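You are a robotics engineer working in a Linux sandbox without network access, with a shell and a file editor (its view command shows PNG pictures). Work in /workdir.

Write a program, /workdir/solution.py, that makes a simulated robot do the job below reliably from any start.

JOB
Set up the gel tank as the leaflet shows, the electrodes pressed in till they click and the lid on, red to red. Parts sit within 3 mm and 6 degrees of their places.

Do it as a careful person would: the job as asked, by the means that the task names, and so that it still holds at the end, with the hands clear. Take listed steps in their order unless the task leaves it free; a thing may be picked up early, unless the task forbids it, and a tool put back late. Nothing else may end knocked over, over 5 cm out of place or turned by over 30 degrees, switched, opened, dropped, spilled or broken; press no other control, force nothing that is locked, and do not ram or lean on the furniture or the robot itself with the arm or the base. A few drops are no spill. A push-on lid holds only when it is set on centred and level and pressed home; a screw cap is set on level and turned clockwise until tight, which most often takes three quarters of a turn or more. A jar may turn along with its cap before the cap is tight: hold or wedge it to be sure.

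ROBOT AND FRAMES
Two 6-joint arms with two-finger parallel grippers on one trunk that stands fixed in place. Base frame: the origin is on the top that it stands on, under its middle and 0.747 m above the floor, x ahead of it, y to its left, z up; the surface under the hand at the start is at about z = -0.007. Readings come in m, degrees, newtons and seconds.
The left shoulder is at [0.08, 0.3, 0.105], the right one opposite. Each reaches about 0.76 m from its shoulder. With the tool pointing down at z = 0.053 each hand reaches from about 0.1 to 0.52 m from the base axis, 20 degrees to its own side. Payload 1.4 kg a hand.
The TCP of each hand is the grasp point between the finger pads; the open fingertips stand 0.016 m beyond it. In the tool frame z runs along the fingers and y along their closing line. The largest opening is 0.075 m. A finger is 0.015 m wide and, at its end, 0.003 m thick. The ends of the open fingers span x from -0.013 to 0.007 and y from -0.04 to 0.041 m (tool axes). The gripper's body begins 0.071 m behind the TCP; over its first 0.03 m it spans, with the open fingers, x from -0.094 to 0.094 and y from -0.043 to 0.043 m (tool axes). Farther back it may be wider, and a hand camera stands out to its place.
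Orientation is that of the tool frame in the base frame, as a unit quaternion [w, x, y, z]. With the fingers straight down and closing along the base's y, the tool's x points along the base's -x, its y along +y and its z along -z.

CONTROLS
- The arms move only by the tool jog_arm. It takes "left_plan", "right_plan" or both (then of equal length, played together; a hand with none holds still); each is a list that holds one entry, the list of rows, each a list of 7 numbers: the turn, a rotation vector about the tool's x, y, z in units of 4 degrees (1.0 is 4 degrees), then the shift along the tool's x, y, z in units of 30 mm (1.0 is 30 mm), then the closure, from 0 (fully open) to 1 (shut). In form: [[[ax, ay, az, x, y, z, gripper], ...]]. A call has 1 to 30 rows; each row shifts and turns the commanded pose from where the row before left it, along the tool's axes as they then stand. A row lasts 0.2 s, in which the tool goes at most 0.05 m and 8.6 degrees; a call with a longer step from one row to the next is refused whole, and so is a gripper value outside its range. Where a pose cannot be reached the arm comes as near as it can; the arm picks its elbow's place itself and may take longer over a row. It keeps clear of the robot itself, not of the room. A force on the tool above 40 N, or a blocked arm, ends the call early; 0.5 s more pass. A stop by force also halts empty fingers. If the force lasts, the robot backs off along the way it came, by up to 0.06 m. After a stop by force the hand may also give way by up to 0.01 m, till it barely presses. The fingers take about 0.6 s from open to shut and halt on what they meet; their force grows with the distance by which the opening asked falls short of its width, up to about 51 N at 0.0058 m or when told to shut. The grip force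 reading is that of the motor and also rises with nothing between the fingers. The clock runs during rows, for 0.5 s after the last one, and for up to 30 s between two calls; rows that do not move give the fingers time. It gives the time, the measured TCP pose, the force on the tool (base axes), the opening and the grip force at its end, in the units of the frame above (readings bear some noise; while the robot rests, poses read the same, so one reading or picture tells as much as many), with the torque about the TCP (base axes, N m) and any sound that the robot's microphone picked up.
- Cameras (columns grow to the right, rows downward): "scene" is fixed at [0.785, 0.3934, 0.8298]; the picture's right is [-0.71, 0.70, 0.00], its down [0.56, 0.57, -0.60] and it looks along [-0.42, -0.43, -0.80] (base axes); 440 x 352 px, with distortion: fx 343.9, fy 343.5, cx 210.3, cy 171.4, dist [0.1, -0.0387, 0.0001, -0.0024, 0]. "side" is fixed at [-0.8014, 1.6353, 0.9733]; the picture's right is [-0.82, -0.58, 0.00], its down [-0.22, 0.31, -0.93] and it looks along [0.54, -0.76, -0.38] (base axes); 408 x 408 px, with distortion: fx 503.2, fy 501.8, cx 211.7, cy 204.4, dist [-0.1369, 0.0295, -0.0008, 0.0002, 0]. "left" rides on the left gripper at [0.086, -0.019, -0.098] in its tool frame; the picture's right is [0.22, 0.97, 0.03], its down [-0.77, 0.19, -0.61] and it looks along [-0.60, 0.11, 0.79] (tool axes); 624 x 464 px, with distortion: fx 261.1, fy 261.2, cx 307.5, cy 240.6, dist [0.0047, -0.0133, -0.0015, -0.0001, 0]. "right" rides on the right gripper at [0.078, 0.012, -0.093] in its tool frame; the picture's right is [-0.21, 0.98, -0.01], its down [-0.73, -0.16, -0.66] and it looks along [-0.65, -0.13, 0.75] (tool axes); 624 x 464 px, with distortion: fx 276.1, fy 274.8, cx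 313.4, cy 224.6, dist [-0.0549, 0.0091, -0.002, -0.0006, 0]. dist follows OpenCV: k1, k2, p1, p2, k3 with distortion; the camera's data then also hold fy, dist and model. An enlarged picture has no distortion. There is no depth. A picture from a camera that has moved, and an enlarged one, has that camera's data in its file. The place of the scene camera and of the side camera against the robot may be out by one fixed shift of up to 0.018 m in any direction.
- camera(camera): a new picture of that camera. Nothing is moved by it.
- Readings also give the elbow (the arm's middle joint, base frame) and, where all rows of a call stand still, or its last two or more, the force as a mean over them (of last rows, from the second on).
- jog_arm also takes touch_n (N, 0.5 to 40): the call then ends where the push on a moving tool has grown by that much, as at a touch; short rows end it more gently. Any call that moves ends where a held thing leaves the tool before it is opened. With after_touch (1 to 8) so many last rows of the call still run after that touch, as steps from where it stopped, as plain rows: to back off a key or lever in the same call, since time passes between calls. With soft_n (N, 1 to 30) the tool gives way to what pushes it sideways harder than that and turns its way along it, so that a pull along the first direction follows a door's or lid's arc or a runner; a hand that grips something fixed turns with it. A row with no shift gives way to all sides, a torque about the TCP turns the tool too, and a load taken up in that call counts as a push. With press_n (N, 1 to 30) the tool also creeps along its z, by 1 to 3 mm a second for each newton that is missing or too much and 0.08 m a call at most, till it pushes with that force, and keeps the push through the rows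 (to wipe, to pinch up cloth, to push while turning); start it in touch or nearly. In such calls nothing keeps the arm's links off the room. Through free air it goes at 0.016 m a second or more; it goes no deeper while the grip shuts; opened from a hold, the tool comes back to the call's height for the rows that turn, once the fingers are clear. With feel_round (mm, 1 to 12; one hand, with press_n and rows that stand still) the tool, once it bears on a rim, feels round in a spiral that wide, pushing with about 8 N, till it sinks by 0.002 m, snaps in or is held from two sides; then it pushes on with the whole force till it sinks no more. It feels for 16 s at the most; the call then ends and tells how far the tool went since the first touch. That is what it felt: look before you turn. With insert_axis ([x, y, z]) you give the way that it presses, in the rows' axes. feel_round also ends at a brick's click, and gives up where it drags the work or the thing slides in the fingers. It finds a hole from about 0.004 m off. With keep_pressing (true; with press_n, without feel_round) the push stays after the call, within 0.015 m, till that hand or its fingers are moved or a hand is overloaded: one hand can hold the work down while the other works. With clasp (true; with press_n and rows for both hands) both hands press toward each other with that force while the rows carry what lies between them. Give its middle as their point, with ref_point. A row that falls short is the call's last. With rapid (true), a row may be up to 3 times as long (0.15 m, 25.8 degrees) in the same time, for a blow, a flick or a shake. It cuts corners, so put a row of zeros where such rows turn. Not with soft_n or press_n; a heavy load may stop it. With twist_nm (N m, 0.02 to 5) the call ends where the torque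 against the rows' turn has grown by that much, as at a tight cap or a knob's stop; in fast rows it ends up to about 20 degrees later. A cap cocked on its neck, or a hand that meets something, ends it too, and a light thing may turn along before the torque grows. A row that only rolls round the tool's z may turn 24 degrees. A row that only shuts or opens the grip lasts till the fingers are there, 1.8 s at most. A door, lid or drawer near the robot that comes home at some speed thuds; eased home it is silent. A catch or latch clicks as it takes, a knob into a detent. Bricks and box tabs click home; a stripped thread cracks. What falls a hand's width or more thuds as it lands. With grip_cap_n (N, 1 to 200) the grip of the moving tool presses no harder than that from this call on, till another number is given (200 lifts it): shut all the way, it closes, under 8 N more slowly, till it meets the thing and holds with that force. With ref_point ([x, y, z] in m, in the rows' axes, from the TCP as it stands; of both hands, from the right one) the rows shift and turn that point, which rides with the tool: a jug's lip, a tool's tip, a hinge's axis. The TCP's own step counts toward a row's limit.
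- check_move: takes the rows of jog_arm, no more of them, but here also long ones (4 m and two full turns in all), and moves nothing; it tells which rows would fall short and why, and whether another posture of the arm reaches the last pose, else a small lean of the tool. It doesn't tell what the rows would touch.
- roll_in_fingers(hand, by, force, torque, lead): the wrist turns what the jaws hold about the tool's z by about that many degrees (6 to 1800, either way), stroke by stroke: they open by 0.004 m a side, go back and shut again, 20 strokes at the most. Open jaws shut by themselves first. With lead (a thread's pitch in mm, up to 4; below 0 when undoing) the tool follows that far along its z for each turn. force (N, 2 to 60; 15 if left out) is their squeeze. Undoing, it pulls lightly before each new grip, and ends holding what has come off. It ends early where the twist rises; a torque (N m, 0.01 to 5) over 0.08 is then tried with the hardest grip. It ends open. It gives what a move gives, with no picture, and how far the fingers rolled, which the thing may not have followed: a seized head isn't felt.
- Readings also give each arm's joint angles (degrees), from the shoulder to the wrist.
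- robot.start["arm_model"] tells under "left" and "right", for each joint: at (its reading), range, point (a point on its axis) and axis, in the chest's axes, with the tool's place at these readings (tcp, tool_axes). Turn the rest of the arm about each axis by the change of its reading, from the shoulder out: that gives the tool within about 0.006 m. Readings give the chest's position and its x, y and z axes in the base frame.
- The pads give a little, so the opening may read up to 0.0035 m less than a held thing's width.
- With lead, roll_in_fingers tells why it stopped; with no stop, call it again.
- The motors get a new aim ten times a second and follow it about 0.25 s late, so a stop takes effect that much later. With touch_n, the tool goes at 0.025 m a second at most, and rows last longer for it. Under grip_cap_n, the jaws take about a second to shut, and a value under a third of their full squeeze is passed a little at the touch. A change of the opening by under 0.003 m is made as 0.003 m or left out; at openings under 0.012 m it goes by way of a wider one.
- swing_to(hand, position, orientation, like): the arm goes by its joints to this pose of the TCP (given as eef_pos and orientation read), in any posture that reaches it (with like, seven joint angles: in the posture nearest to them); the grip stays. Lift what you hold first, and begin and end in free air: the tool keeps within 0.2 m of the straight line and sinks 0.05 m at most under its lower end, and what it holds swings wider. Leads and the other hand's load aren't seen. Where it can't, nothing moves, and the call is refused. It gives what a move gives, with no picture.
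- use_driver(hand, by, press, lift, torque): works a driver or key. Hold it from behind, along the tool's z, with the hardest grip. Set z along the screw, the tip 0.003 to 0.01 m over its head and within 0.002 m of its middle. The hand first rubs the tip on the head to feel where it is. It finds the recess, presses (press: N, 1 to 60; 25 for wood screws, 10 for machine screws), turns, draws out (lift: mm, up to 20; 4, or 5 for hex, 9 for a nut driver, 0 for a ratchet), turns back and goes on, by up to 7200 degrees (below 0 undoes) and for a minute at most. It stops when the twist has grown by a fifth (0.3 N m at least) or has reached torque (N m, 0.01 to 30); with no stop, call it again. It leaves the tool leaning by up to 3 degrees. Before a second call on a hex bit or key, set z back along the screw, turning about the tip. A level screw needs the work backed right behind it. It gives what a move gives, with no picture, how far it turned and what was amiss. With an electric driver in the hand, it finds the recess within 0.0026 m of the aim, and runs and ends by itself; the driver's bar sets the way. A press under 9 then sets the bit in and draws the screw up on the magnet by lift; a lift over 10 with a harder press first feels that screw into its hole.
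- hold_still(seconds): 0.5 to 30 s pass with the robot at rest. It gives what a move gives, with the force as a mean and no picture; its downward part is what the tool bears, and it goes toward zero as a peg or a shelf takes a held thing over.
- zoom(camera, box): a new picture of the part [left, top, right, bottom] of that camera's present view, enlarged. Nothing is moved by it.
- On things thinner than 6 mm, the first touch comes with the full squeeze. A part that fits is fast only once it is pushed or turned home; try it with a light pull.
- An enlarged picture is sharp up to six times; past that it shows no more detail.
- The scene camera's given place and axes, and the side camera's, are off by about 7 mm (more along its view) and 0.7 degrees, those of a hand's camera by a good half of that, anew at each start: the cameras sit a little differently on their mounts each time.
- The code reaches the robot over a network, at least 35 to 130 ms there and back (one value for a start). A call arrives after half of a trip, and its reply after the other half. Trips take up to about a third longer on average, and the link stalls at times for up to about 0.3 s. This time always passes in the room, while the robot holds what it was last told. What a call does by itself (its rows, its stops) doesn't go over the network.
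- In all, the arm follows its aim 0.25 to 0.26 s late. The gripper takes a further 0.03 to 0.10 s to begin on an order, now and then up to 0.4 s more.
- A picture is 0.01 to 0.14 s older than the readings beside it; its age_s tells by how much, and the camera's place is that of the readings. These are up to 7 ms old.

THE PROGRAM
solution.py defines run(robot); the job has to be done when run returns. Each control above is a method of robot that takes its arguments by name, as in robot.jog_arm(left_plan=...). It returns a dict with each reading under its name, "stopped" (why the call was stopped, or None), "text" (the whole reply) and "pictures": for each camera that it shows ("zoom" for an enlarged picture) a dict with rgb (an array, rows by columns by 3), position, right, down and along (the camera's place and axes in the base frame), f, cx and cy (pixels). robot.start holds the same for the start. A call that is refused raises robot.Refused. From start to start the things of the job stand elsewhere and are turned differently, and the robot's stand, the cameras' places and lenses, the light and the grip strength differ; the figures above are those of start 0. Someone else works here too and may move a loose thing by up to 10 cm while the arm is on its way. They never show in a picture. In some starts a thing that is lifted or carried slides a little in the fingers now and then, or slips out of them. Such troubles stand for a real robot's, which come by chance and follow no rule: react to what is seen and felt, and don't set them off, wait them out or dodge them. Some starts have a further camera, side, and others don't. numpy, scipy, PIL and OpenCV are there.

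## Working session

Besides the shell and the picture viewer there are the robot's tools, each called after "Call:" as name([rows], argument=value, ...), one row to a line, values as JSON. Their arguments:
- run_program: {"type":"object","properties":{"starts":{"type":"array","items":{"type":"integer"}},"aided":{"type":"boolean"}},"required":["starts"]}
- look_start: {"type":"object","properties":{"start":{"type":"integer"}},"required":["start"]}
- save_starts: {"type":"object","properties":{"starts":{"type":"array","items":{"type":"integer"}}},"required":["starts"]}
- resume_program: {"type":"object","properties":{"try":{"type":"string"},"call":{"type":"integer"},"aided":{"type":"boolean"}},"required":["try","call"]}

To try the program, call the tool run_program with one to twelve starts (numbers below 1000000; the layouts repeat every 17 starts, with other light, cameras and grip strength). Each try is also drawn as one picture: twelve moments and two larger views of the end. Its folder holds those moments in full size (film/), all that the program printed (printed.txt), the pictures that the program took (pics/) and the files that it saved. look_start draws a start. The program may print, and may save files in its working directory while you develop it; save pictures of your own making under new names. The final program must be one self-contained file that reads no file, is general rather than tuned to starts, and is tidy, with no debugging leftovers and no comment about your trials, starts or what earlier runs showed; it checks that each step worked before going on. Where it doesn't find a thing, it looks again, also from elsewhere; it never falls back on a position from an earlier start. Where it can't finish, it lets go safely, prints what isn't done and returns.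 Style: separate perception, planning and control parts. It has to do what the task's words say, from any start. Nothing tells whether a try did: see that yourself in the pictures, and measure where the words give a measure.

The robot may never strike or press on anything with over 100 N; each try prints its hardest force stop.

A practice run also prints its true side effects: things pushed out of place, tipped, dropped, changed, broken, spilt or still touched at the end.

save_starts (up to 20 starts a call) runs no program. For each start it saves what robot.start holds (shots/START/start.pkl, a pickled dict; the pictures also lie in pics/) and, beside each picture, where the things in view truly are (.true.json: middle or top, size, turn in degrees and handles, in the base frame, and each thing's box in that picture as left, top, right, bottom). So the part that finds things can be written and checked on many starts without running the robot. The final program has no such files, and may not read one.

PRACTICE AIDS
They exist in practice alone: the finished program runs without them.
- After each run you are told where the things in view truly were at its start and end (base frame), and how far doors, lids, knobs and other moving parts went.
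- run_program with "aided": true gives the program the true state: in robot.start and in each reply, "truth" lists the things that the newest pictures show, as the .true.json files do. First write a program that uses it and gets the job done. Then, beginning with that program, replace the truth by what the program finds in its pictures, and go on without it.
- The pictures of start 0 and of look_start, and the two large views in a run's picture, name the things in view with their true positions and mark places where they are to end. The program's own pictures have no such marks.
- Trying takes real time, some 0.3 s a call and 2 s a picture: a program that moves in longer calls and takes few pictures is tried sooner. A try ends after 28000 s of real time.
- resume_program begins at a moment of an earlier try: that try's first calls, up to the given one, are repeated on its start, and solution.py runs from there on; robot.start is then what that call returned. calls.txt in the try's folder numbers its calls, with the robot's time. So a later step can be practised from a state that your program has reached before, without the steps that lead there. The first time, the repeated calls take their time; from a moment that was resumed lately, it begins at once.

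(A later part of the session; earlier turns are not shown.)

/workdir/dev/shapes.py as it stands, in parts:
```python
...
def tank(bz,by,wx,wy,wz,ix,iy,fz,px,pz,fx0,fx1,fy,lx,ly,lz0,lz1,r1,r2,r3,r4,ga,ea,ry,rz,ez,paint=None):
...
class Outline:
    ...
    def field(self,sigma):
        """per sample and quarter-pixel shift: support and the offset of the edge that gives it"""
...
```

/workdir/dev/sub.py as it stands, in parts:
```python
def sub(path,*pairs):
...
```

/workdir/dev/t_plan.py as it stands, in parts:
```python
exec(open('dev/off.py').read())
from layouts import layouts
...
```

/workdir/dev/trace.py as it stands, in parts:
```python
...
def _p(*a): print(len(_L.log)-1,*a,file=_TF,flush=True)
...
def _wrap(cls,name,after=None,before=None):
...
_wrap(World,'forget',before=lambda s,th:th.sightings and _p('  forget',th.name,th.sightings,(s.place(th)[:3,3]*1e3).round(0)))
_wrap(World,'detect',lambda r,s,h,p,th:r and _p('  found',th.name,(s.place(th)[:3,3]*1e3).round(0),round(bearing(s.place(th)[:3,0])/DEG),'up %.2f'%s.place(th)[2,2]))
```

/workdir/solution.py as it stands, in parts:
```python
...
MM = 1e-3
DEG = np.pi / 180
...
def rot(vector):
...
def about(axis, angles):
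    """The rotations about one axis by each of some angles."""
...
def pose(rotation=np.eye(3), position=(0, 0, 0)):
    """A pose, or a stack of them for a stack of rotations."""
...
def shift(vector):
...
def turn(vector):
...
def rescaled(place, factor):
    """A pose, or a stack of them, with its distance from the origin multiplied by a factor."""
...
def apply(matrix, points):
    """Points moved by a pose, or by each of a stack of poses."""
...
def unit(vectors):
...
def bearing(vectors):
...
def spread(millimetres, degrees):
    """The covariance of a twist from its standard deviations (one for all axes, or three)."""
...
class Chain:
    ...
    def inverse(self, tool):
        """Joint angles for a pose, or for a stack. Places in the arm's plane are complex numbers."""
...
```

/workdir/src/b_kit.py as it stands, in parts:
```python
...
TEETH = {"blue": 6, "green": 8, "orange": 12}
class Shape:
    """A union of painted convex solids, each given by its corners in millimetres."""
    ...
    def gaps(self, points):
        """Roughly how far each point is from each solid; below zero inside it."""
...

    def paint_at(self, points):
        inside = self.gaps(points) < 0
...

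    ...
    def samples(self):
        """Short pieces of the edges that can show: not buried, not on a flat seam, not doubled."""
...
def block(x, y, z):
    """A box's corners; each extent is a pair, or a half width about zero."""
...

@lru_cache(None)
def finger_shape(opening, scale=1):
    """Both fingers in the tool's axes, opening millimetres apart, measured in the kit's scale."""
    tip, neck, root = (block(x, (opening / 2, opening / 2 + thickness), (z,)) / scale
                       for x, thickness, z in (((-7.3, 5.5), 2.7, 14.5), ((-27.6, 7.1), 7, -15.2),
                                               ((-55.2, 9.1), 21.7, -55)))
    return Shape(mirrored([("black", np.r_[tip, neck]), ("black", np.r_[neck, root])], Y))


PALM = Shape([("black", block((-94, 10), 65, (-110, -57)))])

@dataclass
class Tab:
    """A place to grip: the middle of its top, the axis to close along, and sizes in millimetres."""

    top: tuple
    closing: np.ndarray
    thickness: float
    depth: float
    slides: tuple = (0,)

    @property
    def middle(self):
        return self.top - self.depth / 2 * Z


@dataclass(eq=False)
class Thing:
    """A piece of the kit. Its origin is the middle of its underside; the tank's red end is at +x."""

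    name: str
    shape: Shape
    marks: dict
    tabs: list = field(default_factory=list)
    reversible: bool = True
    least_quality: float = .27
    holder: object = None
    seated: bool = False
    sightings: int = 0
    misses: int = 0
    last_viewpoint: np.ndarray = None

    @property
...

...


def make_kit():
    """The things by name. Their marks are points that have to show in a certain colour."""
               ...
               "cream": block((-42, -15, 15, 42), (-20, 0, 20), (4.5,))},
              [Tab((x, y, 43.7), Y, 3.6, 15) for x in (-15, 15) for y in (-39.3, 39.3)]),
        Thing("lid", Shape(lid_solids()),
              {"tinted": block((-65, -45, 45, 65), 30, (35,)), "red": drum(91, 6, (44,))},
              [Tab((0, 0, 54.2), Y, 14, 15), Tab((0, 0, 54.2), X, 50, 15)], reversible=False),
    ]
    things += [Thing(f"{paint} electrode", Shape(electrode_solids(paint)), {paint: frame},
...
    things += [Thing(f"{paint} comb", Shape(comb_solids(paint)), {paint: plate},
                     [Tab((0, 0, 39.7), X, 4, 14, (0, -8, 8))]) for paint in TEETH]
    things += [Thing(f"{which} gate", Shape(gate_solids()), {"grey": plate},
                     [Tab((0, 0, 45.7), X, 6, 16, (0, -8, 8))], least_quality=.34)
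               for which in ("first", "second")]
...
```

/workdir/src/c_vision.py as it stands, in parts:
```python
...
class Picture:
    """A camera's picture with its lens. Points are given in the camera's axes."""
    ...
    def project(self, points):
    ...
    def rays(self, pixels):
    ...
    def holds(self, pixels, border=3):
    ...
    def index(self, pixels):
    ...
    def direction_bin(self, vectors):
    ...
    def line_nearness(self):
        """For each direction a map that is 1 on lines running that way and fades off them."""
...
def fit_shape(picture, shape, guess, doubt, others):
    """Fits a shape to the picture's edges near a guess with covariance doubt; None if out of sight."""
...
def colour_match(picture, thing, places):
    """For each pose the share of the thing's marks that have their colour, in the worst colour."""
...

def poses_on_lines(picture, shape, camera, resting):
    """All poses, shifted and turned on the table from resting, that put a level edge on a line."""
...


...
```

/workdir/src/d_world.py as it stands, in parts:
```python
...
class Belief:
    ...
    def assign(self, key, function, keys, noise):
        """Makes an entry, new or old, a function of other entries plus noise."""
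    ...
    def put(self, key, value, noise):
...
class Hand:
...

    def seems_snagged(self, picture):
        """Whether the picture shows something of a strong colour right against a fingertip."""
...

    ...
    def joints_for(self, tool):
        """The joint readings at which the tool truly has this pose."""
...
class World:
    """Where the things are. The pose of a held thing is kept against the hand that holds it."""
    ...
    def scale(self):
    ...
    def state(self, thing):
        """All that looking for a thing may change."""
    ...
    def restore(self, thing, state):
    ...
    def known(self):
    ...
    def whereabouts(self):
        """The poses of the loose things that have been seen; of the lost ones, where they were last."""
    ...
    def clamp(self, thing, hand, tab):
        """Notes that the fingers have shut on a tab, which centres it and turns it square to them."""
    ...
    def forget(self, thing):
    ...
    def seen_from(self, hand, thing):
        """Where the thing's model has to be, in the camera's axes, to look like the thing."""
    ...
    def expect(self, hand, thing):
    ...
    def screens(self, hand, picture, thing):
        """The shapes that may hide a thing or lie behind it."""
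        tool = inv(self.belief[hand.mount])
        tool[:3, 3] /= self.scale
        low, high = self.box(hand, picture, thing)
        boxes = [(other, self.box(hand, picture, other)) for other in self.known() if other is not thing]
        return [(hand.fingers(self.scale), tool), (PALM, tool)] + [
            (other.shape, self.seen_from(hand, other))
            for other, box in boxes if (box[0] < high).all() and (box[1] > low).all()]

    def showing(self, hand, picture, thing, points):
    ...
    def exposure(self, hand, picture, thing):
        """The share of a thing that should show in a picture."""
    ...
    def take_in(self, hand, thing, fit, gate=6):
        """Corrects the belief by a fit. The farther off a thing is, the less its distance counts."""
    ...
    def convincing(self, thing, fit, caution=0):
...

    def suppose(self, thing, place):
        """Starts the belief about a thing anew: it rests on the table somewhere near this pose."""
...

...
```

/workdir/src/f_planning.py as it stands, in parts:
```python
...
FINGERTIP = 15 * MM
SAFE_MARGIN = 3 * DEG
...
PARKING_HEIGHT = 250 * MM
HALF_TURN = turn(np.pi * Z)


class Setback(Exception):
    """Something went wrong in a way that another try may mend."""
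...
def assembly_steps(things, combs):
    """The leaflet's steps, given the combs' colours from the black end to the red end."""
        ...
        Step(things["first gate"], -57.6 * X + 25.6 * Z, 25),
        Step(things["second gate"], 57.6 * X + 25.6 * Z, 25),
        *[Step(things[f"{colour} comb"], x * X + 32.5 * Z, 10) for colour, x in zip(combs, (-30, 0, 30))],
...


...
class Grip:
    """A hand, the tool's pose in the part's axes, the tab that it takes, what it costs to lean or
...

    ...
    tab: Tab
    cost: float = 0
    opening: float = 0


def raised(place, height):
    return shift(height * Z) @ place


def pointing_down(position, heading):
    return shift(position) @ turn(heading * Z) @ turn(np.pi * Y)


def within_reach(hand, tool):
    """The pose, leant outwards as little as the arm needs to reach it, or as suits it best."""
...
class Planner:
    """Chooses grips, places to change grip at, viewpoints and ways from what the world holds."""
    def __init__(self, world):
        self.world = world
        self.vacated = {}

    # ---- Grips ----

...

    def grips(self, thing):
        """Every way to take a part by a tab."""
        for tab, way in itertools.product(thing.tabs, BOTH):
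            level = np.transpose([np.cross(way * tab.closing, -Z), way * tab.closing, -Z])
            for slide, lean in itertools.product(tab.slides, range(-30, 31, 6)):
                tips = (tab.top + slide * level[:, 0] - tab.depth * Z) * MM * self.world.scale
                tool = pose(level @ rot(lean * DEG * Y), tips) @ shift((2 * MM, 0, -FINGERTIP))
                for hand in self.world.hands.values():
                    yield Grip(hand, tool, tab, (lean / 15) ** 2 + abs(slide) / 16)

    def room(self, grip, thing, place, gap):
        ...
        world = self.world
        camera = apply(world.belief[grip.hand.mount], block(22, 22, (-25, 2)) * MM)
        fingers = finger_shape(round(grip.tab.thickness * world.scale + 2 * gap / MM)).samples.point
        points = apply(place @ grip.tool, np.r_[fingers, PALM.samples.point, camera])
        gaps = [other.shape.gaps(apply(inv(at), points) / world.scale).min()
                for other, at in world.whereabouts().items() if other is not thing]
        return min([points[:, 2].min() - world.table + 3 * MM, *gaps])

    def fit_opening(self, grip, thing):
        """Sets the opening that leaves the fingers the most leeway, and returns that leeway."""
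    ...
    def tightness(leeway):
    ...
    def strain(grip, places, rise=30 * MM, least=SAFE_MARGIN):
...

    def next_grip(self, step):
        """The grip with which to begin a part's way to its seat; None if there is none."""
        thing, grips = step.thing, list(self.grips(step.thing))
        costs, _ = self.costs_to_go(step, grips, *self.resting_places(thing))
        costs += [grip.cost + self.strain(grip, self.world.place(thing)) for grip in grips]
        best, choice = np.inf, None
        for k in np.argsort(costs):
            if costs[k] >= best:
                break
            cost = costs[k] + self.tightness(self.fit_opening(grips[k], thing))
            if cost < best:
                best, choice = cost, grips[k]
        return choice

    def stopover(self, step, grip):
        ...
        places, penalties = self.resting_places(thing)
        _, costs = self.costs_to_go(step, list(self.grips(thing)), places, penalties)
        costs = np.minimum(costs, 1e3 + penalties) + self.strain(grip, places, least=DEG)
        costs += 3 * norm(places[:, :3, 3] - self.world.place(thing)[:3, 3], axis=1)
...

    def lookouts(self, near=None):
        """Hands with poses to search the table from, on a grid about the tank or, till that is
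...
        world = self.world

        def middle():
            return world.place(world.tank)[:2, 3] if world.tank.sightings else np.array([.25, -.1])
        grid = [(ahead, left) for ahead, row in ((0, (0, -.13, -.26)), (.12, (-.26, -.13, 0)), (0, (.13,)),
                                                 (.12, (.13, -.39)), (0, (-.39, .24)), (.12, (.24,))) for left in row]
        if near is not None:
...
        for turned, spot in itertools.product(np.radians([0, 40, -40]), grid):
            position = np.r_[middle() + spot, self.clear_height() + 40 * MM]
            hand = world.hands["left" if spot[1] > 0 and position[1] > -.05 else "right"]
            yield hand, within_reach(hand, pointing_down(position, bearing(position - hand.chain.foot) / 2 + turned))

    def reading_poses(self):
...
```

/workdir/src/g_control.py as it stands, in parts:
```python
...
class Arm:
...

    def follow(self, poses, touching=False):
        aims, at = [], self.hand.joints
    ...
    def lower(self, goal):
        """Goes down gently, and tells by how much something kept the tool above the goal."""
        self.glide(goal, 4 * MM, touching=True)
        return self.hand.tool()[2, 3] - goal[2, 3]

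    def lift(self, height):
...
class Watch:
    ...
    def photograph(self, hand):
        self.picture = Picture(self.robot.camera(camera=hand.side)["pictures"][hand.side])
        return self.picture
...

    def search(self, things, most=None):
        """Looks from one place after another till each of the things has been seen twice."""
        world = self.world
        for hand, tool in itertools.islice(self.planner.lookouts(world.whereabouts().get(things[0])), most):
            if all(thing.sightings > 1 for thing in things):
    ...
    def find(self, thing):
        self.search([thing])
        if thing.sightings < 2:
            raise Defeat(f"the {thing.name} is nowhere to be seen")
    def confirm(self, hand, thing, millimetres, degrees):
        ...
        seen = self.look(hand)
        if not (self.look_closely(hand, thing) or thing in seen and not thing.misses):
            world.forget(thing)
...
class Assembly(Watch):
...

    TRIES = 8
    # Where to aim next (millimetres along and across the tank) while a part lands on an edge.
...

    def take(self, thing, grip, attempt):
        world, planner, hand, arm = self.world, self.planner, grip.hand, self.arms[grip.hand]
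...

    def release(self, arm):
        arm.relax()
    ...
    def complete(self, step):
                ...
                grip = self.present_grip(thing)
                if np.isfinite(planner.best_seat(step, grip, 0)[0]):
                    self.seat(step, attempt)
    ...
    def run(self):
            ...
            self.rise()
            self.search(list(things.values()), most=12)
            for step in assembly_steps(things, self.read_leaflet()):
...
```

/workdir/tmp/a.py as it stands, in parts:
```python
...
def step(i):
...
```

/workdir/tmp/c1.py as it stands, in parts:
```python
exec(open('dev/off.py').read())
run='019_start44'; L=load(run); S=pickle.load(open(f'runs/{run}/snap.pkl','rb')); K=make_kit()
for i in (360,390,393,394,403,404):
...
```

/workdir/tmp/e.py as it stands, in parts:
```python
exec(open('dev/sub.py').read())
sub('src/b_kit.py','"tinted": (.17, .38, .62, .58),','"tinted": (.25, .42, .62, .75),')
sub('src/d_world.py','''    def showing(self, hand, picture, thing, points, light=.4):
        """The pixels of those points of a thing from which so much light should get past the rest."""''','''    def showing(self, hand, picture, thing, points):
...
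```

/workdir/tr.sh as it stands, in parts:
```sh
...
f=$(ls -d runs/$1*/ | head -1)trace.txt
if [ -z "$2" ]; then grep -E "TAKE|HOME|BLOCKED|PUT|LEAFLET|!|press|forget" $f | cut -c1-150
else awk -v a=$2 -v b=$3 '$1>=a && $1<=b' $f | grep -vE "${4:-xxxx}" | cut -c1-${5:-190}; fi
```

View /workdir/tmp/m.png

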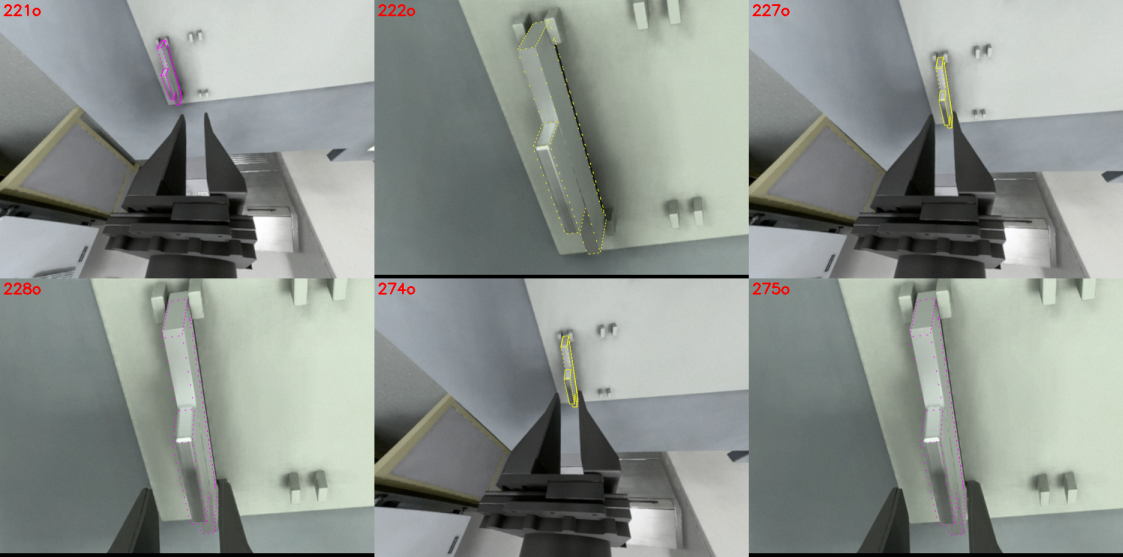

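```bash
cd /workdir && cp -r src tmp/src_v5 && python3 - <<'EOF'
exec(open('dev/sub.py').read())
# ---- kit ----
sub('src/b_kit.py',
'''@dataclass
class Tab:
    """A place to grip: the middle of its top, the axis to close along, and sizes in millimetres."""

    top: tuple
    closing: np.ndarray
    thickness: float
    depth: float
    slides: tuple = (0,)

    @property
    def middle(self):
        return self.top - self.depth / 2 * Z
''','''@dataclass(eq=False)
class Tab:
    """A place to grip: the middle of the side that the fingers come from, the way in from there,
    the axis to close along, and sizes in millimetres."""

    top: tuple
    way: np.ndarray
    closing: np.ndarray
    thickness: float
    depth: float
    slides: tuple = (0,)

    @property
    def middle(self):
        return self.top + self.depth / 2 * self.way
''',
'''    """A piece of the kit. Its origin is the middle of its underside; the tank's red end is at +x."""
''','''    """A piece of the kit. Its origin is the middle of its underside; the tank's red end is at +x.
    It is seated by its tabs. A thin part that has fallen over is picked up by its rims, and the
    other hand holds it by one of its ends while the grip is changed."""
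''',
'''    reversible: bool = True
''','''    rims: list = field(default_factory=list)
    ends: list = field(default_factory=list)
    reversible: bool = True
''',
'''def make_kit():''','''def plate_grips(tab, tab_width, bottom, shoulder):
    """The tabs, rims and ends of a thin part whose body reaches from bottom up to shoulder."""
    thickness, middle = tab.thickness, (bottom + shoulder) / 2
    spots = [(0, tab.top[2] - 8, Y, tab_width), *[(y, middle, Z, shoulder - bottom) for y in (-31, 31)]]
    rims = [Tab((side * thickness / 2, y, z), -side * X, closing, width, thickness)
            for side in BOTH for y, z, closing, width in spots]
    return [tab], rims, [Tab((0, side * 41.3, 16.5), -side * Y, X, thickness, 11) for side in BOTH]


def make_kit():''',
'Tab((x, y, 43.7), Y,','Tab((x, y, 43.7), -Z, Y,',
'[Tab((0, 0, 54.2), Y, 14, 15), Tab((0, 0, 54.2), X, 50, 15)]','[Tab((0, 0, 54.2), -Z, Y, 14, 15), Tab((0, 0, 54.2), -Z, X, 50, 15)]',
'''[Tab((0, 0, 57.4), X, 10, 17)], least_quality=.38) for paint in ("red", "black")]''','''*plate_grips(Tab((0, 0, 57.4), -Z, X, 10, 17), 25, 2.3, 34), least_quality=.38)
               for paint in ("red", "black")]''',
'''[Tab((0, 0, 39.7), X, 4, 14, (0, -8, 8))]) for paint in TEETH]''','''*plate_grips(Tab((0, 0, 39.7), -Z, X, 4, 14, (0, -8, 8)), 35.2, 0, 24))
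               for paint in TEETH]''',
'''[Tab((0, 0, 45.7), X, 6, 16, (0, -8, 8))], least''','''*plate_grips(Tab((0, 0, 45.7), -Z, X, 6, 16, (0, -8, 8)), 35.4, 2.1, 28), least''',
'''    def paint_at(self, points):''','''    def resting(self, rotation, height=0):
        """The pose in which the shape, turned like this, has its lowest point at that height."""
        return pose(rotation, (height - (self.corners @ rotation[2]).min()) * Z)

    def paint_at(self, points):''')

# ---- vision ----
s=open('src/c_vision.py').read()
s=s[:s.index('def poses_on_lines')]+'''def poses_on_lines(lines, eye, shape, resting):
    """All poses, shifted and turned on the table from resting, that put a long edge on a line.
    Each line is given by the rays from the eye to its ends."""
    lines = np.r_[lines, lines[:, ::-1]]
    edges = apply(resting, np.array([edge[:2] for edge in shape.edges]))
    lengths = norm((edges[:, 1] - edges[:, 0])[:, :2], axis=1)
    angles, origins = [], []
    for k in np.flatnonzero(lengths > .28 * lengths.max()):
        seen, own = (eye + lines * (edges[k, :, 2:] - eye[2]) / lines[..., 2:]) @ [1, 1j, 0], edges[k] @ [1, 1j, 0]
        seen = seen[abs(abs(seen[:, 1] - seen[:, 0]) / lengths[k] - .85) < .35]
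        angle = np.angle((seen[:, 1] - seen[:, 0]) / (own[1] - own[0]))
        for mix in np.linspace([1, 0], [0, 1], max(3, int(lengths[k] / .025))):
            angles.append(angle)
            origins.append(seen @ mix - np.exp(1j * angle) * (own @ mix))
    angles, origins = np.concatenate(angles), np.concatenate(origins)
    return pose(about(Z, angles), np.outer(origins.real, X) + np.outer(origins.imag, Y)) @ resting


def line_match(picture, shape, places, count):
    """For each pose the share of so many pieces of the shape's outline that lie on lines of the picture."""
    pieces = shape.samples[np.linspace(0, len(shape.samples) - 1, count).astype(int)]
    to_eye = inv(places)[:, None, :3, 3] - pieces.point
    first, second = ((normal * to_eye).sum(-1) > 0 for normal in (pieces.first, pieces.second))
    pixels = picture.project(apply(places, pieces.point))
    runs = picture.project(apply(places, pieces.point + pieces.tangent * pieces.length[:, None])) - pixels
    weight = norm(runs, axis=-1) * ((first ^ second) + .4 * (first & second & ~pieces.smooth))
    near = picture.line_nearness[(picture.direction_bin(runs), *picture.index(pixels))]
    return (near * weight * picture.holds(pixels)).sum(1) / (weight.sum(1) + 1e-9)


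def best_matches(picture, thing, places, most, pieces=150):
    """So many of the poses that match the thing's colours best, ranked by colours and lines together,
    with their scores. A drab part has to show a face: seen edge-on it looks like any straight edge."""
    if thing.is_drab:
        places = places[abs((unit(places[:, :3, 3]) * places[:, :3, 0]).sum(1)) > .23]
    colours = colour_match(picture, thing, places)
    best = np.argsort(-colours, kind="stable")[:min(most, (colours > .2).sum())]
    scores = line_match(picture, thing.shape, places[best], pieces) * np.minimum(colours[best] + .4, 1)
    ranks = np.argsort(-scores)
    return places[best[ranks]], scores[ranks]


def distinct(places, scores, count):
    """The first few of some ranked poses that differ from each other and match at all."""
    places, chosen = places[scores > .22], []
    while len(chosen) < count and len(places):
        best = places[0]
        chosen.append(best)
        alike = abs((places[:, :3, :2] * best[:3, :2]).sum(1)).min(1) > np.cos(8 * DEG)
        places = places[~alike | (norm(places[:, :3, 3] - best[:3, 3], axis=1) > 6 * MM)]
    return np.reshape(chosen, (-1, 4, 4))


def improved_matches(picture, thing, places):
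    """Like best_matches for very many rough poses: the best are varied by chance, less and less."""
    random = np.random.default_rng(0)
    places, _ = best_matches(picture, thing, random.permutation(places), 80000, pieces=30)
    places, scores = best_matches(picture, thing, places[:4000], 4000)
    for size in (1, .6, .3):
        seeds = distinct(places, scores, 60)
        steps = random.normal(size=(50, 6)) * size * np.repeat([2 * MM, 5 * DEG], 3)
        varied = seeds[:, None] @ np.array([np.eye(4), *map(twist, steps)])
        places, scores = best_matches(picture, thing, varied.reshape(-1, 4, 4), 4000)
    return places, scores
'''
open('src/c_vision.py','w').write(s)

# ---- world ----
s=open('src/d_world.py').read()
a,b=s.index('    def suppose('),s.index('    def follow(')
s=s[:a]+'''    def suppose(self, thing, place, tumbled):
        """Starts the belief about a thing anew: it is near this pose, on the table unless tumbled."""
        height, tilt = (.3, .15) if thing is self.tank else (15, 15) if tumbled else (4, 2)
        axes = block_diag(place[:3, :3], place[:3, :3])
        level = self.table
        thing.holder, thing.sightings, thing.misses = None, 1, 0
        self.belief.assign(thing, lambda: shift((self.table - level) * Z) @ place, ["table"],
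                           axes.T @ spread((50, 50, height), (tilt, tilt, 20)) @ axes)

    def others(self, thing):
        """The shapes and poses of the things that stand around, all measured in the kit's scale."""
        return [(other.shape, rescaled(self.place(other), 1 / self.scale))
                for other in self.known() if other is not thing and not other.holder]

    def is_vacant(self, thing, places):
        """For each pose on the table, whether the thing would stand clear of all others there."""
        middle = (thing.shape.low + thing.shape.high) / 2 * [1, 1, .8]
        probes = apply(places, middle + np.outer(np.linspace(-.8, .8, 9), thing.shape.high * Y))
        vacant = np.ones(len(places), bool)
        for shape, place in self.others(thing):
            inside = apply(inv(place), probes)
            vacant &= ~((inside > shape.low - 2 * MM) & (inside < shape.high + 2 * MM)).all(-1).any(-1)
        return vacant

    def is_possible(self, thing, tumbled):
        """Whether there is room for a thing where it is believed to be. Tumbled, it may lie on others."""
        own = rescaled(self.place(thing), 1 / self.scale)
        if not tumbled:
            return self.is_vacant(thing, own[None])[0]
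        points = apply(own, thing.shape.samples.point)
        return all((shape.gaps(apply(inv(place), points)) < MM).mean() < .3 for shape, place in self.others(thing))

    def try_place(self, hand, picture, thing, place, tumbled):
        """Supposes a thing to be about at this pose, and tells how well the picture bears that out."""
        self.suppose(thing, place, tumbled)
        guess, doubt = self.expect(hand, thing)
        ray = unit(guess[:3, 3] @ guess[:3, :3])
        aim = block_diag((np.eye(3) - np.outer(ray, ray)) / (4 * MM) ** 2, np.eye(3) / ((4 + 4 * tumbled) * DEG) ** 2)
        fit = fit_shape(picture, thing.shape, guess, inv(inv(doubt) + aim), self.screens(hand, picture, thing))
        if self.convincing(thing, fit, .07 * (thing.is_drab + tumbled)) \\
                and colour_match(picture, thing, fit.place) > .35 and self.take_in(hand, thing, fit, gate=4.5) \\
                and self.exposure(hand, picture, thing) > .5 and self.is_possible(thing, tumbled):
            return fit.quality - 3 / fit.extent - .03 * tumbled
        return 0

    def guesses(self, hand, picture, thing):
        """Poses in which the picture may show a thing, and whether it is tumbled in each. A thing
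        that was lost is near where it was last; a part may then lie anyhow, and on other things."""
        camera, shape, table = rescaled(hand.camera(), 1 / self.scale), thing.shape, self.table / self.scale
        eye, lines = camera[:3, 3], unit(picture.rays(picture.segments)) @ camera[:3, :3].T
        lines = lines[(lines[..., 2] < -.55).all(1)]

        def nearby(places, radius):
            if thing in self.last_seen:
                places = places[norm(places[:, :2, 3] * self.scale - self.last_seen[thing][:2, 3], axis=1) < radius]
            return inv(camera) @ places
        upright = poses_on_lines(lines, eye, shape, shift(table * Z))
        rankings = [best_matches(picture, thing, nearby(upright[self.is_vacant(thing, upright)], .2), 4000)]
        if thing.tabs and thing in self.last_seen:
            rolls = (0, 25, 50, 72, 90, 108, 135) if thing.is_thin else (0, -18, 18)
            restings = [shape.resting(rot(slope * DEG * X) @ rot(roll * DEG * Y), table + height * MM)
                        for roll in rolls for slope in (0, -18, 18, -40, 40) for height in (0, 14, 30, 50, 70)]
            tumbled = np.concatenate([nearby(poses_on_lines(lines, eye, shape, resting), .12) for resting in restings])
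            rankings.append(improved_matches(picture, thing, tumbled))
        return [(rescaled(camera @ guess, self.scale), bool(kind))
                for kind, ranking in enumerate(rankings) for guess in distinct(*ranking, 8)]

    def detect(self, hand, picture, thing):
        """Looks for a thing all over a picture, and tells whether it is there."""
        best_score = 0
        best = before = self.state(thing)
        for place, tumbled in self.guesses(hand, picture, thing):
            score = self.try_place(hand, picture, thing, place, tumbled)
            if score > best_score:
                thing.last_viewpoint = hand.camera()[:3, 3]
                best_score, best = score, self.state(thing)
            self.restore(thing, before)
        self.restore(thing, best)
        return best_score > 0

'''+s[b:]
open('src/d_world.py','w').write(s)
sub('src/d_world.py',
'''        tool = inv(self.belief[hand.mount])
        tool[:3, 3] /= self.scale
        low, high = self.box(hand, picture, thing)
        boxes = [(other, self.box(hand, picture, other)) for other in self.known() if other is not thing]
        return [(hand.fingers(self.scale), tool), (PALM, tool)] + [
            (other.shape, self.seen_from(hand, other))
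            for other, box in boxes if (box[0] < high).all() and (box[1] > low).all()]
''','''        hands = [(shape, rescaled(inv(hand.camera()) @ each.tool(), 1 / self.scale))
                 for each in self.hands.values() if each in (hand, thing.holder)
                 for shape in (each.fingers(self.scale), PALM)]
        low, high = self.box(hand, picture, thing)
        boxes = [(other, self.box(hand, picture, other)) for other in self.known() if other is not thing]
        return hands + [(other.shape, self.seen_from(hand, other))
                        for other, box in boxes if (box[0] < high).all() and (box[1] > low).all()]
''',
'''    def seems_snagged(self''','''    @lru_cache(None)
    def hull(self, opening):
        """The whole hand with its camera and wrist, with the fingers so many millimetres apart."""
        camera = apply(self.read_mount, block(22, 22, (-25, 2)) * MM) / MM
        return Shape([*finger_shape(opening).drawing, *PALM.drawing,
                      ("black", camera), ("black", block(45, 45, (-220, -110)))])

    def seems_snagged(self''')

# ---- planning ----
sub('src/f_planning.py',
'''    cost: float = 0
    opening: float = 0
''','''    cost: float = 0
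    opening: float = 0

    def at(self, place, distance=0):
        """The tool's pose with the part at this place, so many millimetres before it takes hold."""
        return place @ shift(-distance * MM * self.tab.way) @ self.tool

    def hull(self, gap):
        """The hand's shape with each finger that far off the tab."""
        return self.hand.hull(round(self.tab.thickness + 2 * gap / MM))
''',
'''    def grips(self, thing):
        """Every way to take a part by a tab."""
        for tab, way in itertools.product(thing.tabs, BOTH):
            level = np.transpose([np.cross(way * tab.closing, -Z), way * tab.closing, -Z])
            for slide, lean in itertools.product(tab.slides, range(-30, 31, 6)):
                tips = (tab.top + slide * level[:, 0] - tab.depth * Z) * MM * self.world.scale
                tool = pose(level @ rot(lean * DEG * Y), tips) @ shift((2 * MM, 0, -FINGERTIP))
                for hand in self.world.hands.values():
                    yield Grip(hand, tool, tab, (lean / 15) ** 2 + abs(slide) / 16)
''','''    def grips(self, tabs):
        """Every way to take a part by one of these tabs."""
        grips = []
        for tab, sense in itertools.product(tabs, BOTH):
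            level = np.transpose([np.cross(sense * tab.closing, tab.way), sense * tab.closing, tab.way])
            for slide, lean in itertools.product(tab.slides, range(-30, 31, 6)):
                tips = (tab.top + slide * level[:, 0] + tab.depth * tab.way) * MM * self.world.scale
                tool = pose(level @ rot(lean * DEG * Y), tips) @ shift((2 * MM, 0, -FINGERTIP))
                cost = (lean / 15) ** 2 + abs(slide) / 16 + 8 * self.failed_tabs.count(tab)
                grips += [Grip(hand, tool, tab, cost) for hand in self.world.hands.values()]
        return grips
''',
'''        self.vacated = {}
''','''        self.vacated = {}
        self.failed_tabs = []
''',
'''        camera = apply(world.belief[grip.hand.mount], block(22, 22, (-25, 2)) * MM)
        fingers = finger_shape(round(grip.tab.thickness * world.scale + 2 * gap / MM)).samples.point
        points = apply(place @ grip.tool, np.r_[fingers, PALM.samples.point, camera])
''','''        points = apply(grip.at(place), grip.hull(gap).samples.point)
''',
'''        return min([points[:, 2].min() - world.table + 3 * MM, *gaps])''',
'''        ground = min(world.table, world.corners(thing, place)[:, 2].min())
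        return min([points[:, 2].min() - ground + 6 * MM * (grip.tab in thing.rims), *gaps])''',
'''        thing, grips = step.thing, list(self.grips(step.thing))
        costs, _ = self.costs_to_go(step, grips, *self.resting_places(thing))
        costs += [grip.cost + self.strain(grip, self.world.place(thing)) for grip in grips]
        best, choice = np.inf, None
        for k in np.argsort(costs):
            if costs[k] >= best:
                break
            cost = costs[k] + self.tightness(self.fit_opening(grips[k], thing))
            if cost < best:
                best, choice = cost, grips[k]
        return choice
''','''        thing, place = step.thing, self.world.place(step.thing)
        options = [(cost + self.strain(grip, place), grip) for cost, grip in self.priced_grips(step)
                   if place[2, :3] @ grip.tab.way < -.55]
        best, choice = np.inf, None
        for cost, grip in sorted(options, key=lambda option: option[0]):
            if cost >= best:
                break
            cost += self.tightness(self.fit_opening(grip, thing))
            if cost < best:
                best, choice = cost, grip
        return choice

    def awkwardness(self, grip, places):
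        """What it costs to meet the other hand with the part at each place in the air. The hand has
        to clear the kit, and should come from behind and from its own side."""
        hand, tools = grip.hand, grip.at(places)
        margin = np.minimum(hand.margin(tools), hand.margin(grip.at(places, MEETING_DISTANCE)))
        corners = apply(tools, grip.hull(0).corners)
        inward = -tools[:, 1, 2] * np.sign(hand.chain.foot[1])
        possible = (margin > 2 * SAFE_MARGIN) & (corners[..., 2].min(1) > self.clear_height() + 20 * MM)
        possible &= (inward > .2) & (tools[:, 0, 2] > -.1) & (tools[:, 2, 2] < .1)
        return np.where(possible, (15 * DEG / np.maximum(margin, DEG)) ** 2 + 1 - inward, np.inf)

    def meeting(self, step, held):
        """The grip in which the other hand should take a part over, and the part's pose for that."""
        random = np.random.default_rng(0)
        places = pose(Rotation.random(30000, 0).as_matrix(), random.uniform((.26, -.08, .18), (.36, .06, .28), (30000, 3)))
        giving = self.awkwardness(held, places)
        places, giving = places[np.isfinite(giving)], giving[np.isfinite(giving)]
        best, choice = np.inf, None
        for cost, grip in sorted(self.priced_grips(step), key=lambda option: option[0]):
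            if cost < best and grip.hand is not held.hand and grip.tab not in step.thing.rims:
                taker, giver, across = grip.hull(MEETING_GAP), held.hull(5 * MM), inv(held.tool) @ grip.tool
                gap = min(giver.gaps(apply(across, taker.samples.point)).min(),
                          taker.gaps(apply(inv(across), giver.samples.point)).min())
                costs = cost + 3 * self.tightness(gap - 4 * MM) + giving + self.awkwardness(grip, places)
                if costs.min() < best:
                    best, choice = costs.min(), (grip, places[costs.argmin()])
        if choice is None:
            raise Setback("the hands can't pass it between them")
        return choice
''',
'''    def next_grip(self, step):''','''    def priced_grips(self, step):
        """All grips of a part, each with what it costs from there on. From a grip on a rim or an end
        the part has to be passed to the other hand, and mostly back."""
        thing, proper = step.thing, self.grips(step.thing.tabs)
        costs = self.costs_to_go(step, proper, *self.resting_places(thing))[0] + [grip.cost for grip in proper]
        priced = list(zip(costs, proper))
        for tabs in (thing.ends, thing.rims):
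            onward = {hand: 8 + min(cost for cost, grip in priced if grip.hand is not hand)
                      for hand in self.world.hands.values()}
            priced += [(onward[grip.hand] + grip.cost, grip) for grip in self.grips(tabs)]
        return priced

    def next_grip(self, step):''',
'''        _, costs = self.costs_to_go(step, list(self.grips(thing)), places, penalties)
''','''        _, costs = self.costs_to_go(step, self.grips(thing.tabs), places, penalties)
        if grip.tab not in thing.tabs:
            places = places @ thing.shape.resting(rot(np.cross(Z, grip.tab.way) * np.pi / 2))
''',
'''HALF_TURN = turn(np.pi * Z)
''','''HALF_TURN = turn(np.pi * Z)
# A hand that takes a part over comes straight from so many millimetres off, with this gap to each finger.
MEETING_DISTANCE, MEETING_GAP = 90, 8 * MM
''',
'''    def lookouts(self, near=None):
        """Hands with poses to search the table from, on a grid about the tank or, till that is
        found, ahead of the robot. Those nearest to a given pose come first."""
        world = self.world

        def middle():
            return world.place(world.tank)[:2, 3] if world.tank.sightings else np.array([.25, -.1])
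''','''    def lookout(self, side, spot, turned=0):
        """A hand with the pose from which it sees the table about a spot."""
        hand, position = self.world.hands[side], np.r_[spot, self.clear_height() + 40 * MM]
        return hand, within_reach(hand, pointing_down(position, bearing(position - hand.chain.foot) / 2 + turned))

    def lookouts_for(self, thing):
        """Lookouts about the place where a thing was seen last."""
        for offset in ((-20, 0), (-20, -55), (-20, 55), (35, -30), (35, 30), (-70, -30), (-70, 30), (0, -100), (0, 100)):
            spot = self.world.whereabouts()[thing][:2, 3]
            yield self.lookout("left" if spot[1] > 0 else "right", spot + np.array(offset) * MM)

    def lookouts(self):
        """Lookouts on a grid about the tank or, till that is found, ahead of the robot."""
        world = self.world
''',
'''        if near is not None:
            grid.sort(key=lambda spot: norm(middle() + spot - near[:2, 3]))
        for turned, spot in itertools.product(np.radians([0, 40, -40]), grid):
            position = np.r_[middle() + spot, self.clear_height() + 40 * MM]
            hand = world.hands["left" if spot[1] > 0 and position[1] > -.05 else "right"]
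            yield hand, within_reach(hand, pointing_down(position, bearing(position - hand.chain.foot) / 2 + turned))
''','''        for turned, offset in itertools.product(np.radians([0, 40, -40]), np.array(grid)):
            spot = offset + (world.place(world.tank)[:2, 3] if world.tank.sightings else (.25, -.1))
            yield self.lookout("left" if offset[1] > 0 and spot[1] > -.05 else "right", spot, turned)
''')

# ---- control ----
sub('src/g_control.py',
'''        """Goes down gently, and tells by how much something kept the tool above the goal."""
        self.glide(goal, 4 * MM, touching=True)
        return self.hand.tool()[2, 3] - goal[2, 3]
''','''        """Goes to a goal gently, and tells by how much something kept the tool short of it."""
        way = unit((goal - self.hand.tool())[:3, 3])
        self.glide(goal, 4 * MM, touching=True)
        return (goal - self.hand.tool())[:3, 3] @ way
''',
'''    def search(self, things, most=None):''','''    def search(self, things, lookouts):''',
'''in itertools.islice(self.planner.lookouts(world.whereabouts().get(things[0])), most):''','''in lookouts:''',
'''        self.search([thing])
''','''        """Searches for a thing about where it was lost, and failing that all over the table."""
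        if thing in self.world.last_seen:
            self.search([thing], self.planner.lookouts_for(thing))
            del self.world.last_seen[thing]
        self.search([thing], self.planner.lookouts())
''',
'self.search(list(things.values()), most=12)','self.search(things.values(), itertools.islice(self.planner.lookouts(), 12))',
'thing in seen and not thing.misses):','thing in seen and thing.misses < thing.sightings // 2):',
'TRIES = 8','TRIES = 12')
s=open('src/g_control.py').read()
a,b=s.index('    def take('),s.index('    def release(')
s=s[:a]+'''    def grasp(self, thing, grip):
        """Slides the fingers over a tab and shuts them. On a rim they go on down to what it lies on."""
        world, hand, arm, tab = self.world, grip.hand, self.arms[grip.hand], grip.tab
        self.planner.failed_tabs.append(tab)
        arm.settle(grip.at(world.place(thing), tab.depth + 3))
        if arm.lower(grip.at(world.place(thing), -4 * (tab in thing.rims))) > 7 * MM:
            arm.glide(grip.at(world.place(thing), tab.depth + 10))
            raise Setback("the fingers landed on something")
        if tab not in thing.rims:
            arm.settle(grip.at(world.place(thing)), MM)
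        self.planner.vacated.setdefault(thing, world.corners(thing))
        arm.set_opening(0)
        if abs(hand.opening + MM - tab.thickness * MM * world.scale) > 2 * MM + .06 * hand.opening:
            arm.set_opening(grip.opening)
            arm.glide(grip.at(world.place(thing), tab.depth + 10))
            if not thing.holder:
                world.forget(thing)
            raise Setback("the fingers missed it")
        self.tab = self.planner.failed_tabs.pop()
        world.clamp(thing, hand, tab)

    def take(self, thing, grip, attempt):
        world, planner, hand, arm = self.world, self.planner, grip.hand, self.arms[grip.hand]
        arm.opening = grip.opening
        self.travel(hand, planner.beside(hand, grip.at(world.place(thing), 28), attempt))
        self.confirm(hand, thing, 4, 4)
        arm.glide(planner.aloft(hand, grip.at(world.place(thing), 28)))
        arm.settle(grip.at(world.place(thing), 28), 1.5 * MM)
        self.confirm(hand, thing, .5, .5)
        if planner.fit_opening(grip, thing) < -MM:
            raise Setback("there is no room for the fingers")
        arm.opening = grip.opening
        self.grasp(thing, grip)
        arm.lift(30 * MM)
        self.find_in_hand(thing)

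    def pass_on(self, step):
        """Has the other hand take a part over in the air."""
        world, thing, held = self.world, step.thing, self.present_grip(step.thing)
        grip, place = self.planner.meeting(step, held)
        giver, taker = self.arms[held.hand], self.arms[grip.hand]
        self.travel(held.hand, held.at(place))
        self.find_in_hand(thing)
        taker.opening = grip.opening = grip.tab.thickness * MM + 2 * MEETING_GAP
        self.parked.discard(grip.hand)
        taker.follow(self.planner.way(grip.hand, grip.at(world.place(thing), MEETING_DISTANCE)))
        seen = self.inspect(grip.hand, thing)
        taker.settle(grip.at(world.place(thing), 30), 1.5 * MM)
        if thing not in seen | self.inspect(grip.hand, thing):
            raise Setback("the other hand doesn't see it")
        self.grasp(thing, grip)
        self.release(giver)
        giver.glide(held.at(world.place(thing), MEETING_DISTANCE))
        self.park(held.hand)
        self.find_in_hand(thing)

'''+s[b:]
open('src/g_control.py','w').write(s)
sub('src/g_control.py','''                if np.isfinite(planner.best_seat(step, grip, 0)[0]):''','''                if grip.tab not in thing.tabs:
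                    self.pass_on(step)
                elif np.isfinite(planner.best_seat(step, grip, 0)[0]):''')
EOF
cat > dev/drop.py <<'EOF'


# ---- development: forced drops ----
_DROP={}; _OPEN=[False]; _A=[None]
_wrap(Assembly,'run',before=lambda s:_setup(s))
def _setup(s):
    global _rng
    _A[0]=s; _rng=np.random.default_rng(int(s.robot.start['pictures']['left']['rgb'].sum())%100000)
    for n in s.world.things: _DROP[n]=_rng.random()<_P_DROP
_rows0,_follow0=Arm._rows,Arm.follow
def _rows(s,aims):
    rows=_rows0(s,aims)
    if _OPEN[0]:
        for r in rows[-3:]: r[6]=float(1-(s.hand.opening+.008)/.075)
    return rows
def _follow(s,poses,touching=False):
    load=_A[0].world.load(s.hand)
    if load and _DROP[load.name] and len(poses)>7 and not touching:
        _DROP[load.name]=False; n=int(_rng.integers(3,len(poses)+1)) if _rng.random()<.4 else int(_rng.integers(3,min(11,len(poses))))
        _OPEN[0]=True; _follow0(s,poses[:n]); _OPEN[0]=False; _p('DROP',load.name,n,len(poses)); s._play([s.aim]*3)
        raise Setback('drop')
    _follow0(s,poses,touching)
Arm._rows,Arm.follow=_rows,_follow
def print(*a,**k):
    import builtins
    if 'file' in k or not str(a[0]).startswith('Trouble'): builtins.print(*a,**k)
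    else: _p(*a)
EOF
cat >> dev/trace.py <<'EOF'
def _dump(W):
    return dict(mean=list(W.belief.mean.values()),cov=W.belief.covariance,hands={s:(h.joints,h.opening) for s,h in W.hands.items()},last={t.name:p for t,p in W.last_seen.items()},
        things={n:dict(holder=t.holder and t.holder.side,seated=t.seated,sightings=t.sightings,misses=t.misses,last_viewpoint=t.last_viewpoint,marks=dict(t.marks),shape=t.shape.drawing) for n,t in W.things.items()})
_wrap(World,'follow',before=lambda s,h,p:s.last_seen or any(t.holder and t.holder is not h for t in s.things.values()) or True and 0 if 0 else _SNAP.__setitem__(('w',len(_L.log)-1),_dump(s)))
def _kind(th,tab): return 'tab' if tab in th.tabs else 'end' if tab in th.ends else 'rim%d'%th.rims.index(tab)
_wrap(Assembly,'grasp',before=lambda s,th,g:g.tab in th.tabs and not th.holder or _p('GRASP',th.name,g.hand.side,_kind(th,g.tab)))
_wrap(Planner,'meeting',lambda r,s,st,held:_p('MEET',_kind(st.thing,held.tab),'->',_kind(st.thing,r[0].tab),(r[1][:3,3]*1e3).round(),held.at(r[1])[:3,2].round(2),r[0].at(r[1])[:3,2].round(2)))
EOF
python3 - <<'EOF'
exec(open('/workdir/dev/sub.py').read())
sub('/workdir/dev/trace.py',"s.last_seen or any(t.holder and t.holder is not h for t in s.things.values()) or True and 0 if 0 else ","",
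"round(bearing(s.place(th)[:3,0])/DEG),'up %.2f'%s.place(th)[2,2]","round(bearing(s.place(th)[:3,1])/DEG),'up',s.place(th)[2,:3].round(2)")
EOF
cat > build.sh <<'EOF'
#!/bin/sh
# ./build.sh [final | drop P]
cd /workdir; cat src/*.py > solution.py
[ "$1" = final ] || cat dev/trace.py >> solution.py
[ "$1" = drop ] && { echo "_P_DROP=$2"; cat dev/drop.py; } >> solution.py
[ "$1" = final ] || cat dev/logger.py >> solution.py
python3 -m py_compile solution.py
EOF
sed -i 's/>1100/>1500/' dev/logger.py
cat >> dev/off.py <<'EOF'
def world_at(run,i,L=None,S=None):
    L=L or load(run); d=(S or pickle.load(open(f'runs/{run}/snap.pkl','rb')))[('w',i)]; W=World(L[0][2])
    W.belief.mean=dict(zip(W.belief.mean,d['mean'])); W.belief.covariance=d['cov'].copy()
    for s,(j,o) in d['hands'].items(): W.hands[s].joints,W.hands[s].opening=j,o
    for n,r in d['things'].items(): vars(W.things[n]).update(r,holder=r['holder'] and W.hands[r['holder']],shape=Shape(r['shape']))
    W.last_seen={W.things[n]:p for n,p in d['last'].items()}
    h=W.hands[L[i][1]['camera']]
    return W,h,Picture(L[i][2]['pictures'][h.side])
EOF
sed -i "s/cov=W.belief.covariance,/cov=W.belief.covariance.copy(),/" dev/trace.py
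sed -i 's/TAKE|HOME/DROP|GRASP|MEET|Trouble|TAKE|HOME/' tr.sh
./build.sh drop .7
cat > tmp/q1.py <<'EOF'
import io,contextlib
exec(open('dev/off.py').read())
run='020_start40'; L=load(run); S=pickle.load(open(f'runs/{run}/snap.pkl','rb'))
for i in (204,206,208):
    W=World(L[0][2]); s=S[i]; h=W.hands['right']; B=W.belief; h.joints=s['joints']; h.opening=s['opening']
    B.put(h.mount,s['mount'],spread(.1,.05)); B.put(h.shift,np.zeros(3),np.eye(3)*1e-6); B.put(h.offsets,h.chain.inverse(s['tool'])-h.joints,np.eye(6)*1e-6); B.put('scale',[s['scale']],np.eye(1)*1e-6); B.put('table',[.001],np.eye(1)*1e-6)
    for n,p in s['places'].items(): W.things[n].sightings=5; B.put(W.things[n],p,spread(1,1))
    th=W.things['second gate']; W.last_seen[th]=shift((.403,-.421,.1)); P=Picture(L[i][2]['pictures']['right']); t=time.process_time()
    print(W.detect(h,P,th),(W.place(th)[:3,3]*1e3).round(),W.place(th)[2,:3].round(2),'%.1fs'%(time.process_time()-t))
PL=Planner(W); st=assembly_steps(W.things,list(TEETH))[4]; t=time.process_time()
g=PL.next_grip(st); print(g.hand.side,th.rims.index(g.tab),g.cost,g.opening,time.process_time()-t)
for _ in range(3):
    if g.tab in th.tabs: break
    t=time.process_time(); g2,pl=PL.meeting(st,g); print(g2.hand.side,g2.tab in th.tabs,g2.cost,pl[:3,3].round(3),[(x.at(pl)[:3,2].round(2),np.degrees(x.hand.joints_for(x.at(pl))).round()) for x in (g,g2)],time.process_time()-t); g=g2
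EOF
OMP_NUM_THREADS=1 python3 tmp/q1.py
```

```text
True [ 402. -461.    9.] [-0.98 -0.19 -0.05] 2.3s
True [ 406. -466.    2.] [-0.97 -0.24 -0.06] 2.5s
True [ 409. -461.    1.] [-0.97 -0.23  0.06] 2.4s
right 0 0.0 0.04835237039396236 0.9687391290000011
left False 1.44 [0.352 0.007 0.262] [(array([ 0.66,  0.73, -0.17]), array([ 35., -18., 117.,  -1.,  76.,  25.])), (array([ 0.72, -0.68, -0.14]), array([ 44., -28., 126.,   0.,  91.,  10.]))] 1.21171865
right True 0.16000000000000003 [0.311 0.006 0.266] [(array([ 0.41, -0.87, -0.28]), array([ 51., -34., 126.,  14.,  77., -63.])), (array([ 0.49,  0.81, -0.33]), array([ 51., -31., 123.,  16.,  82., -62.]))] 0.9185105100000008
```

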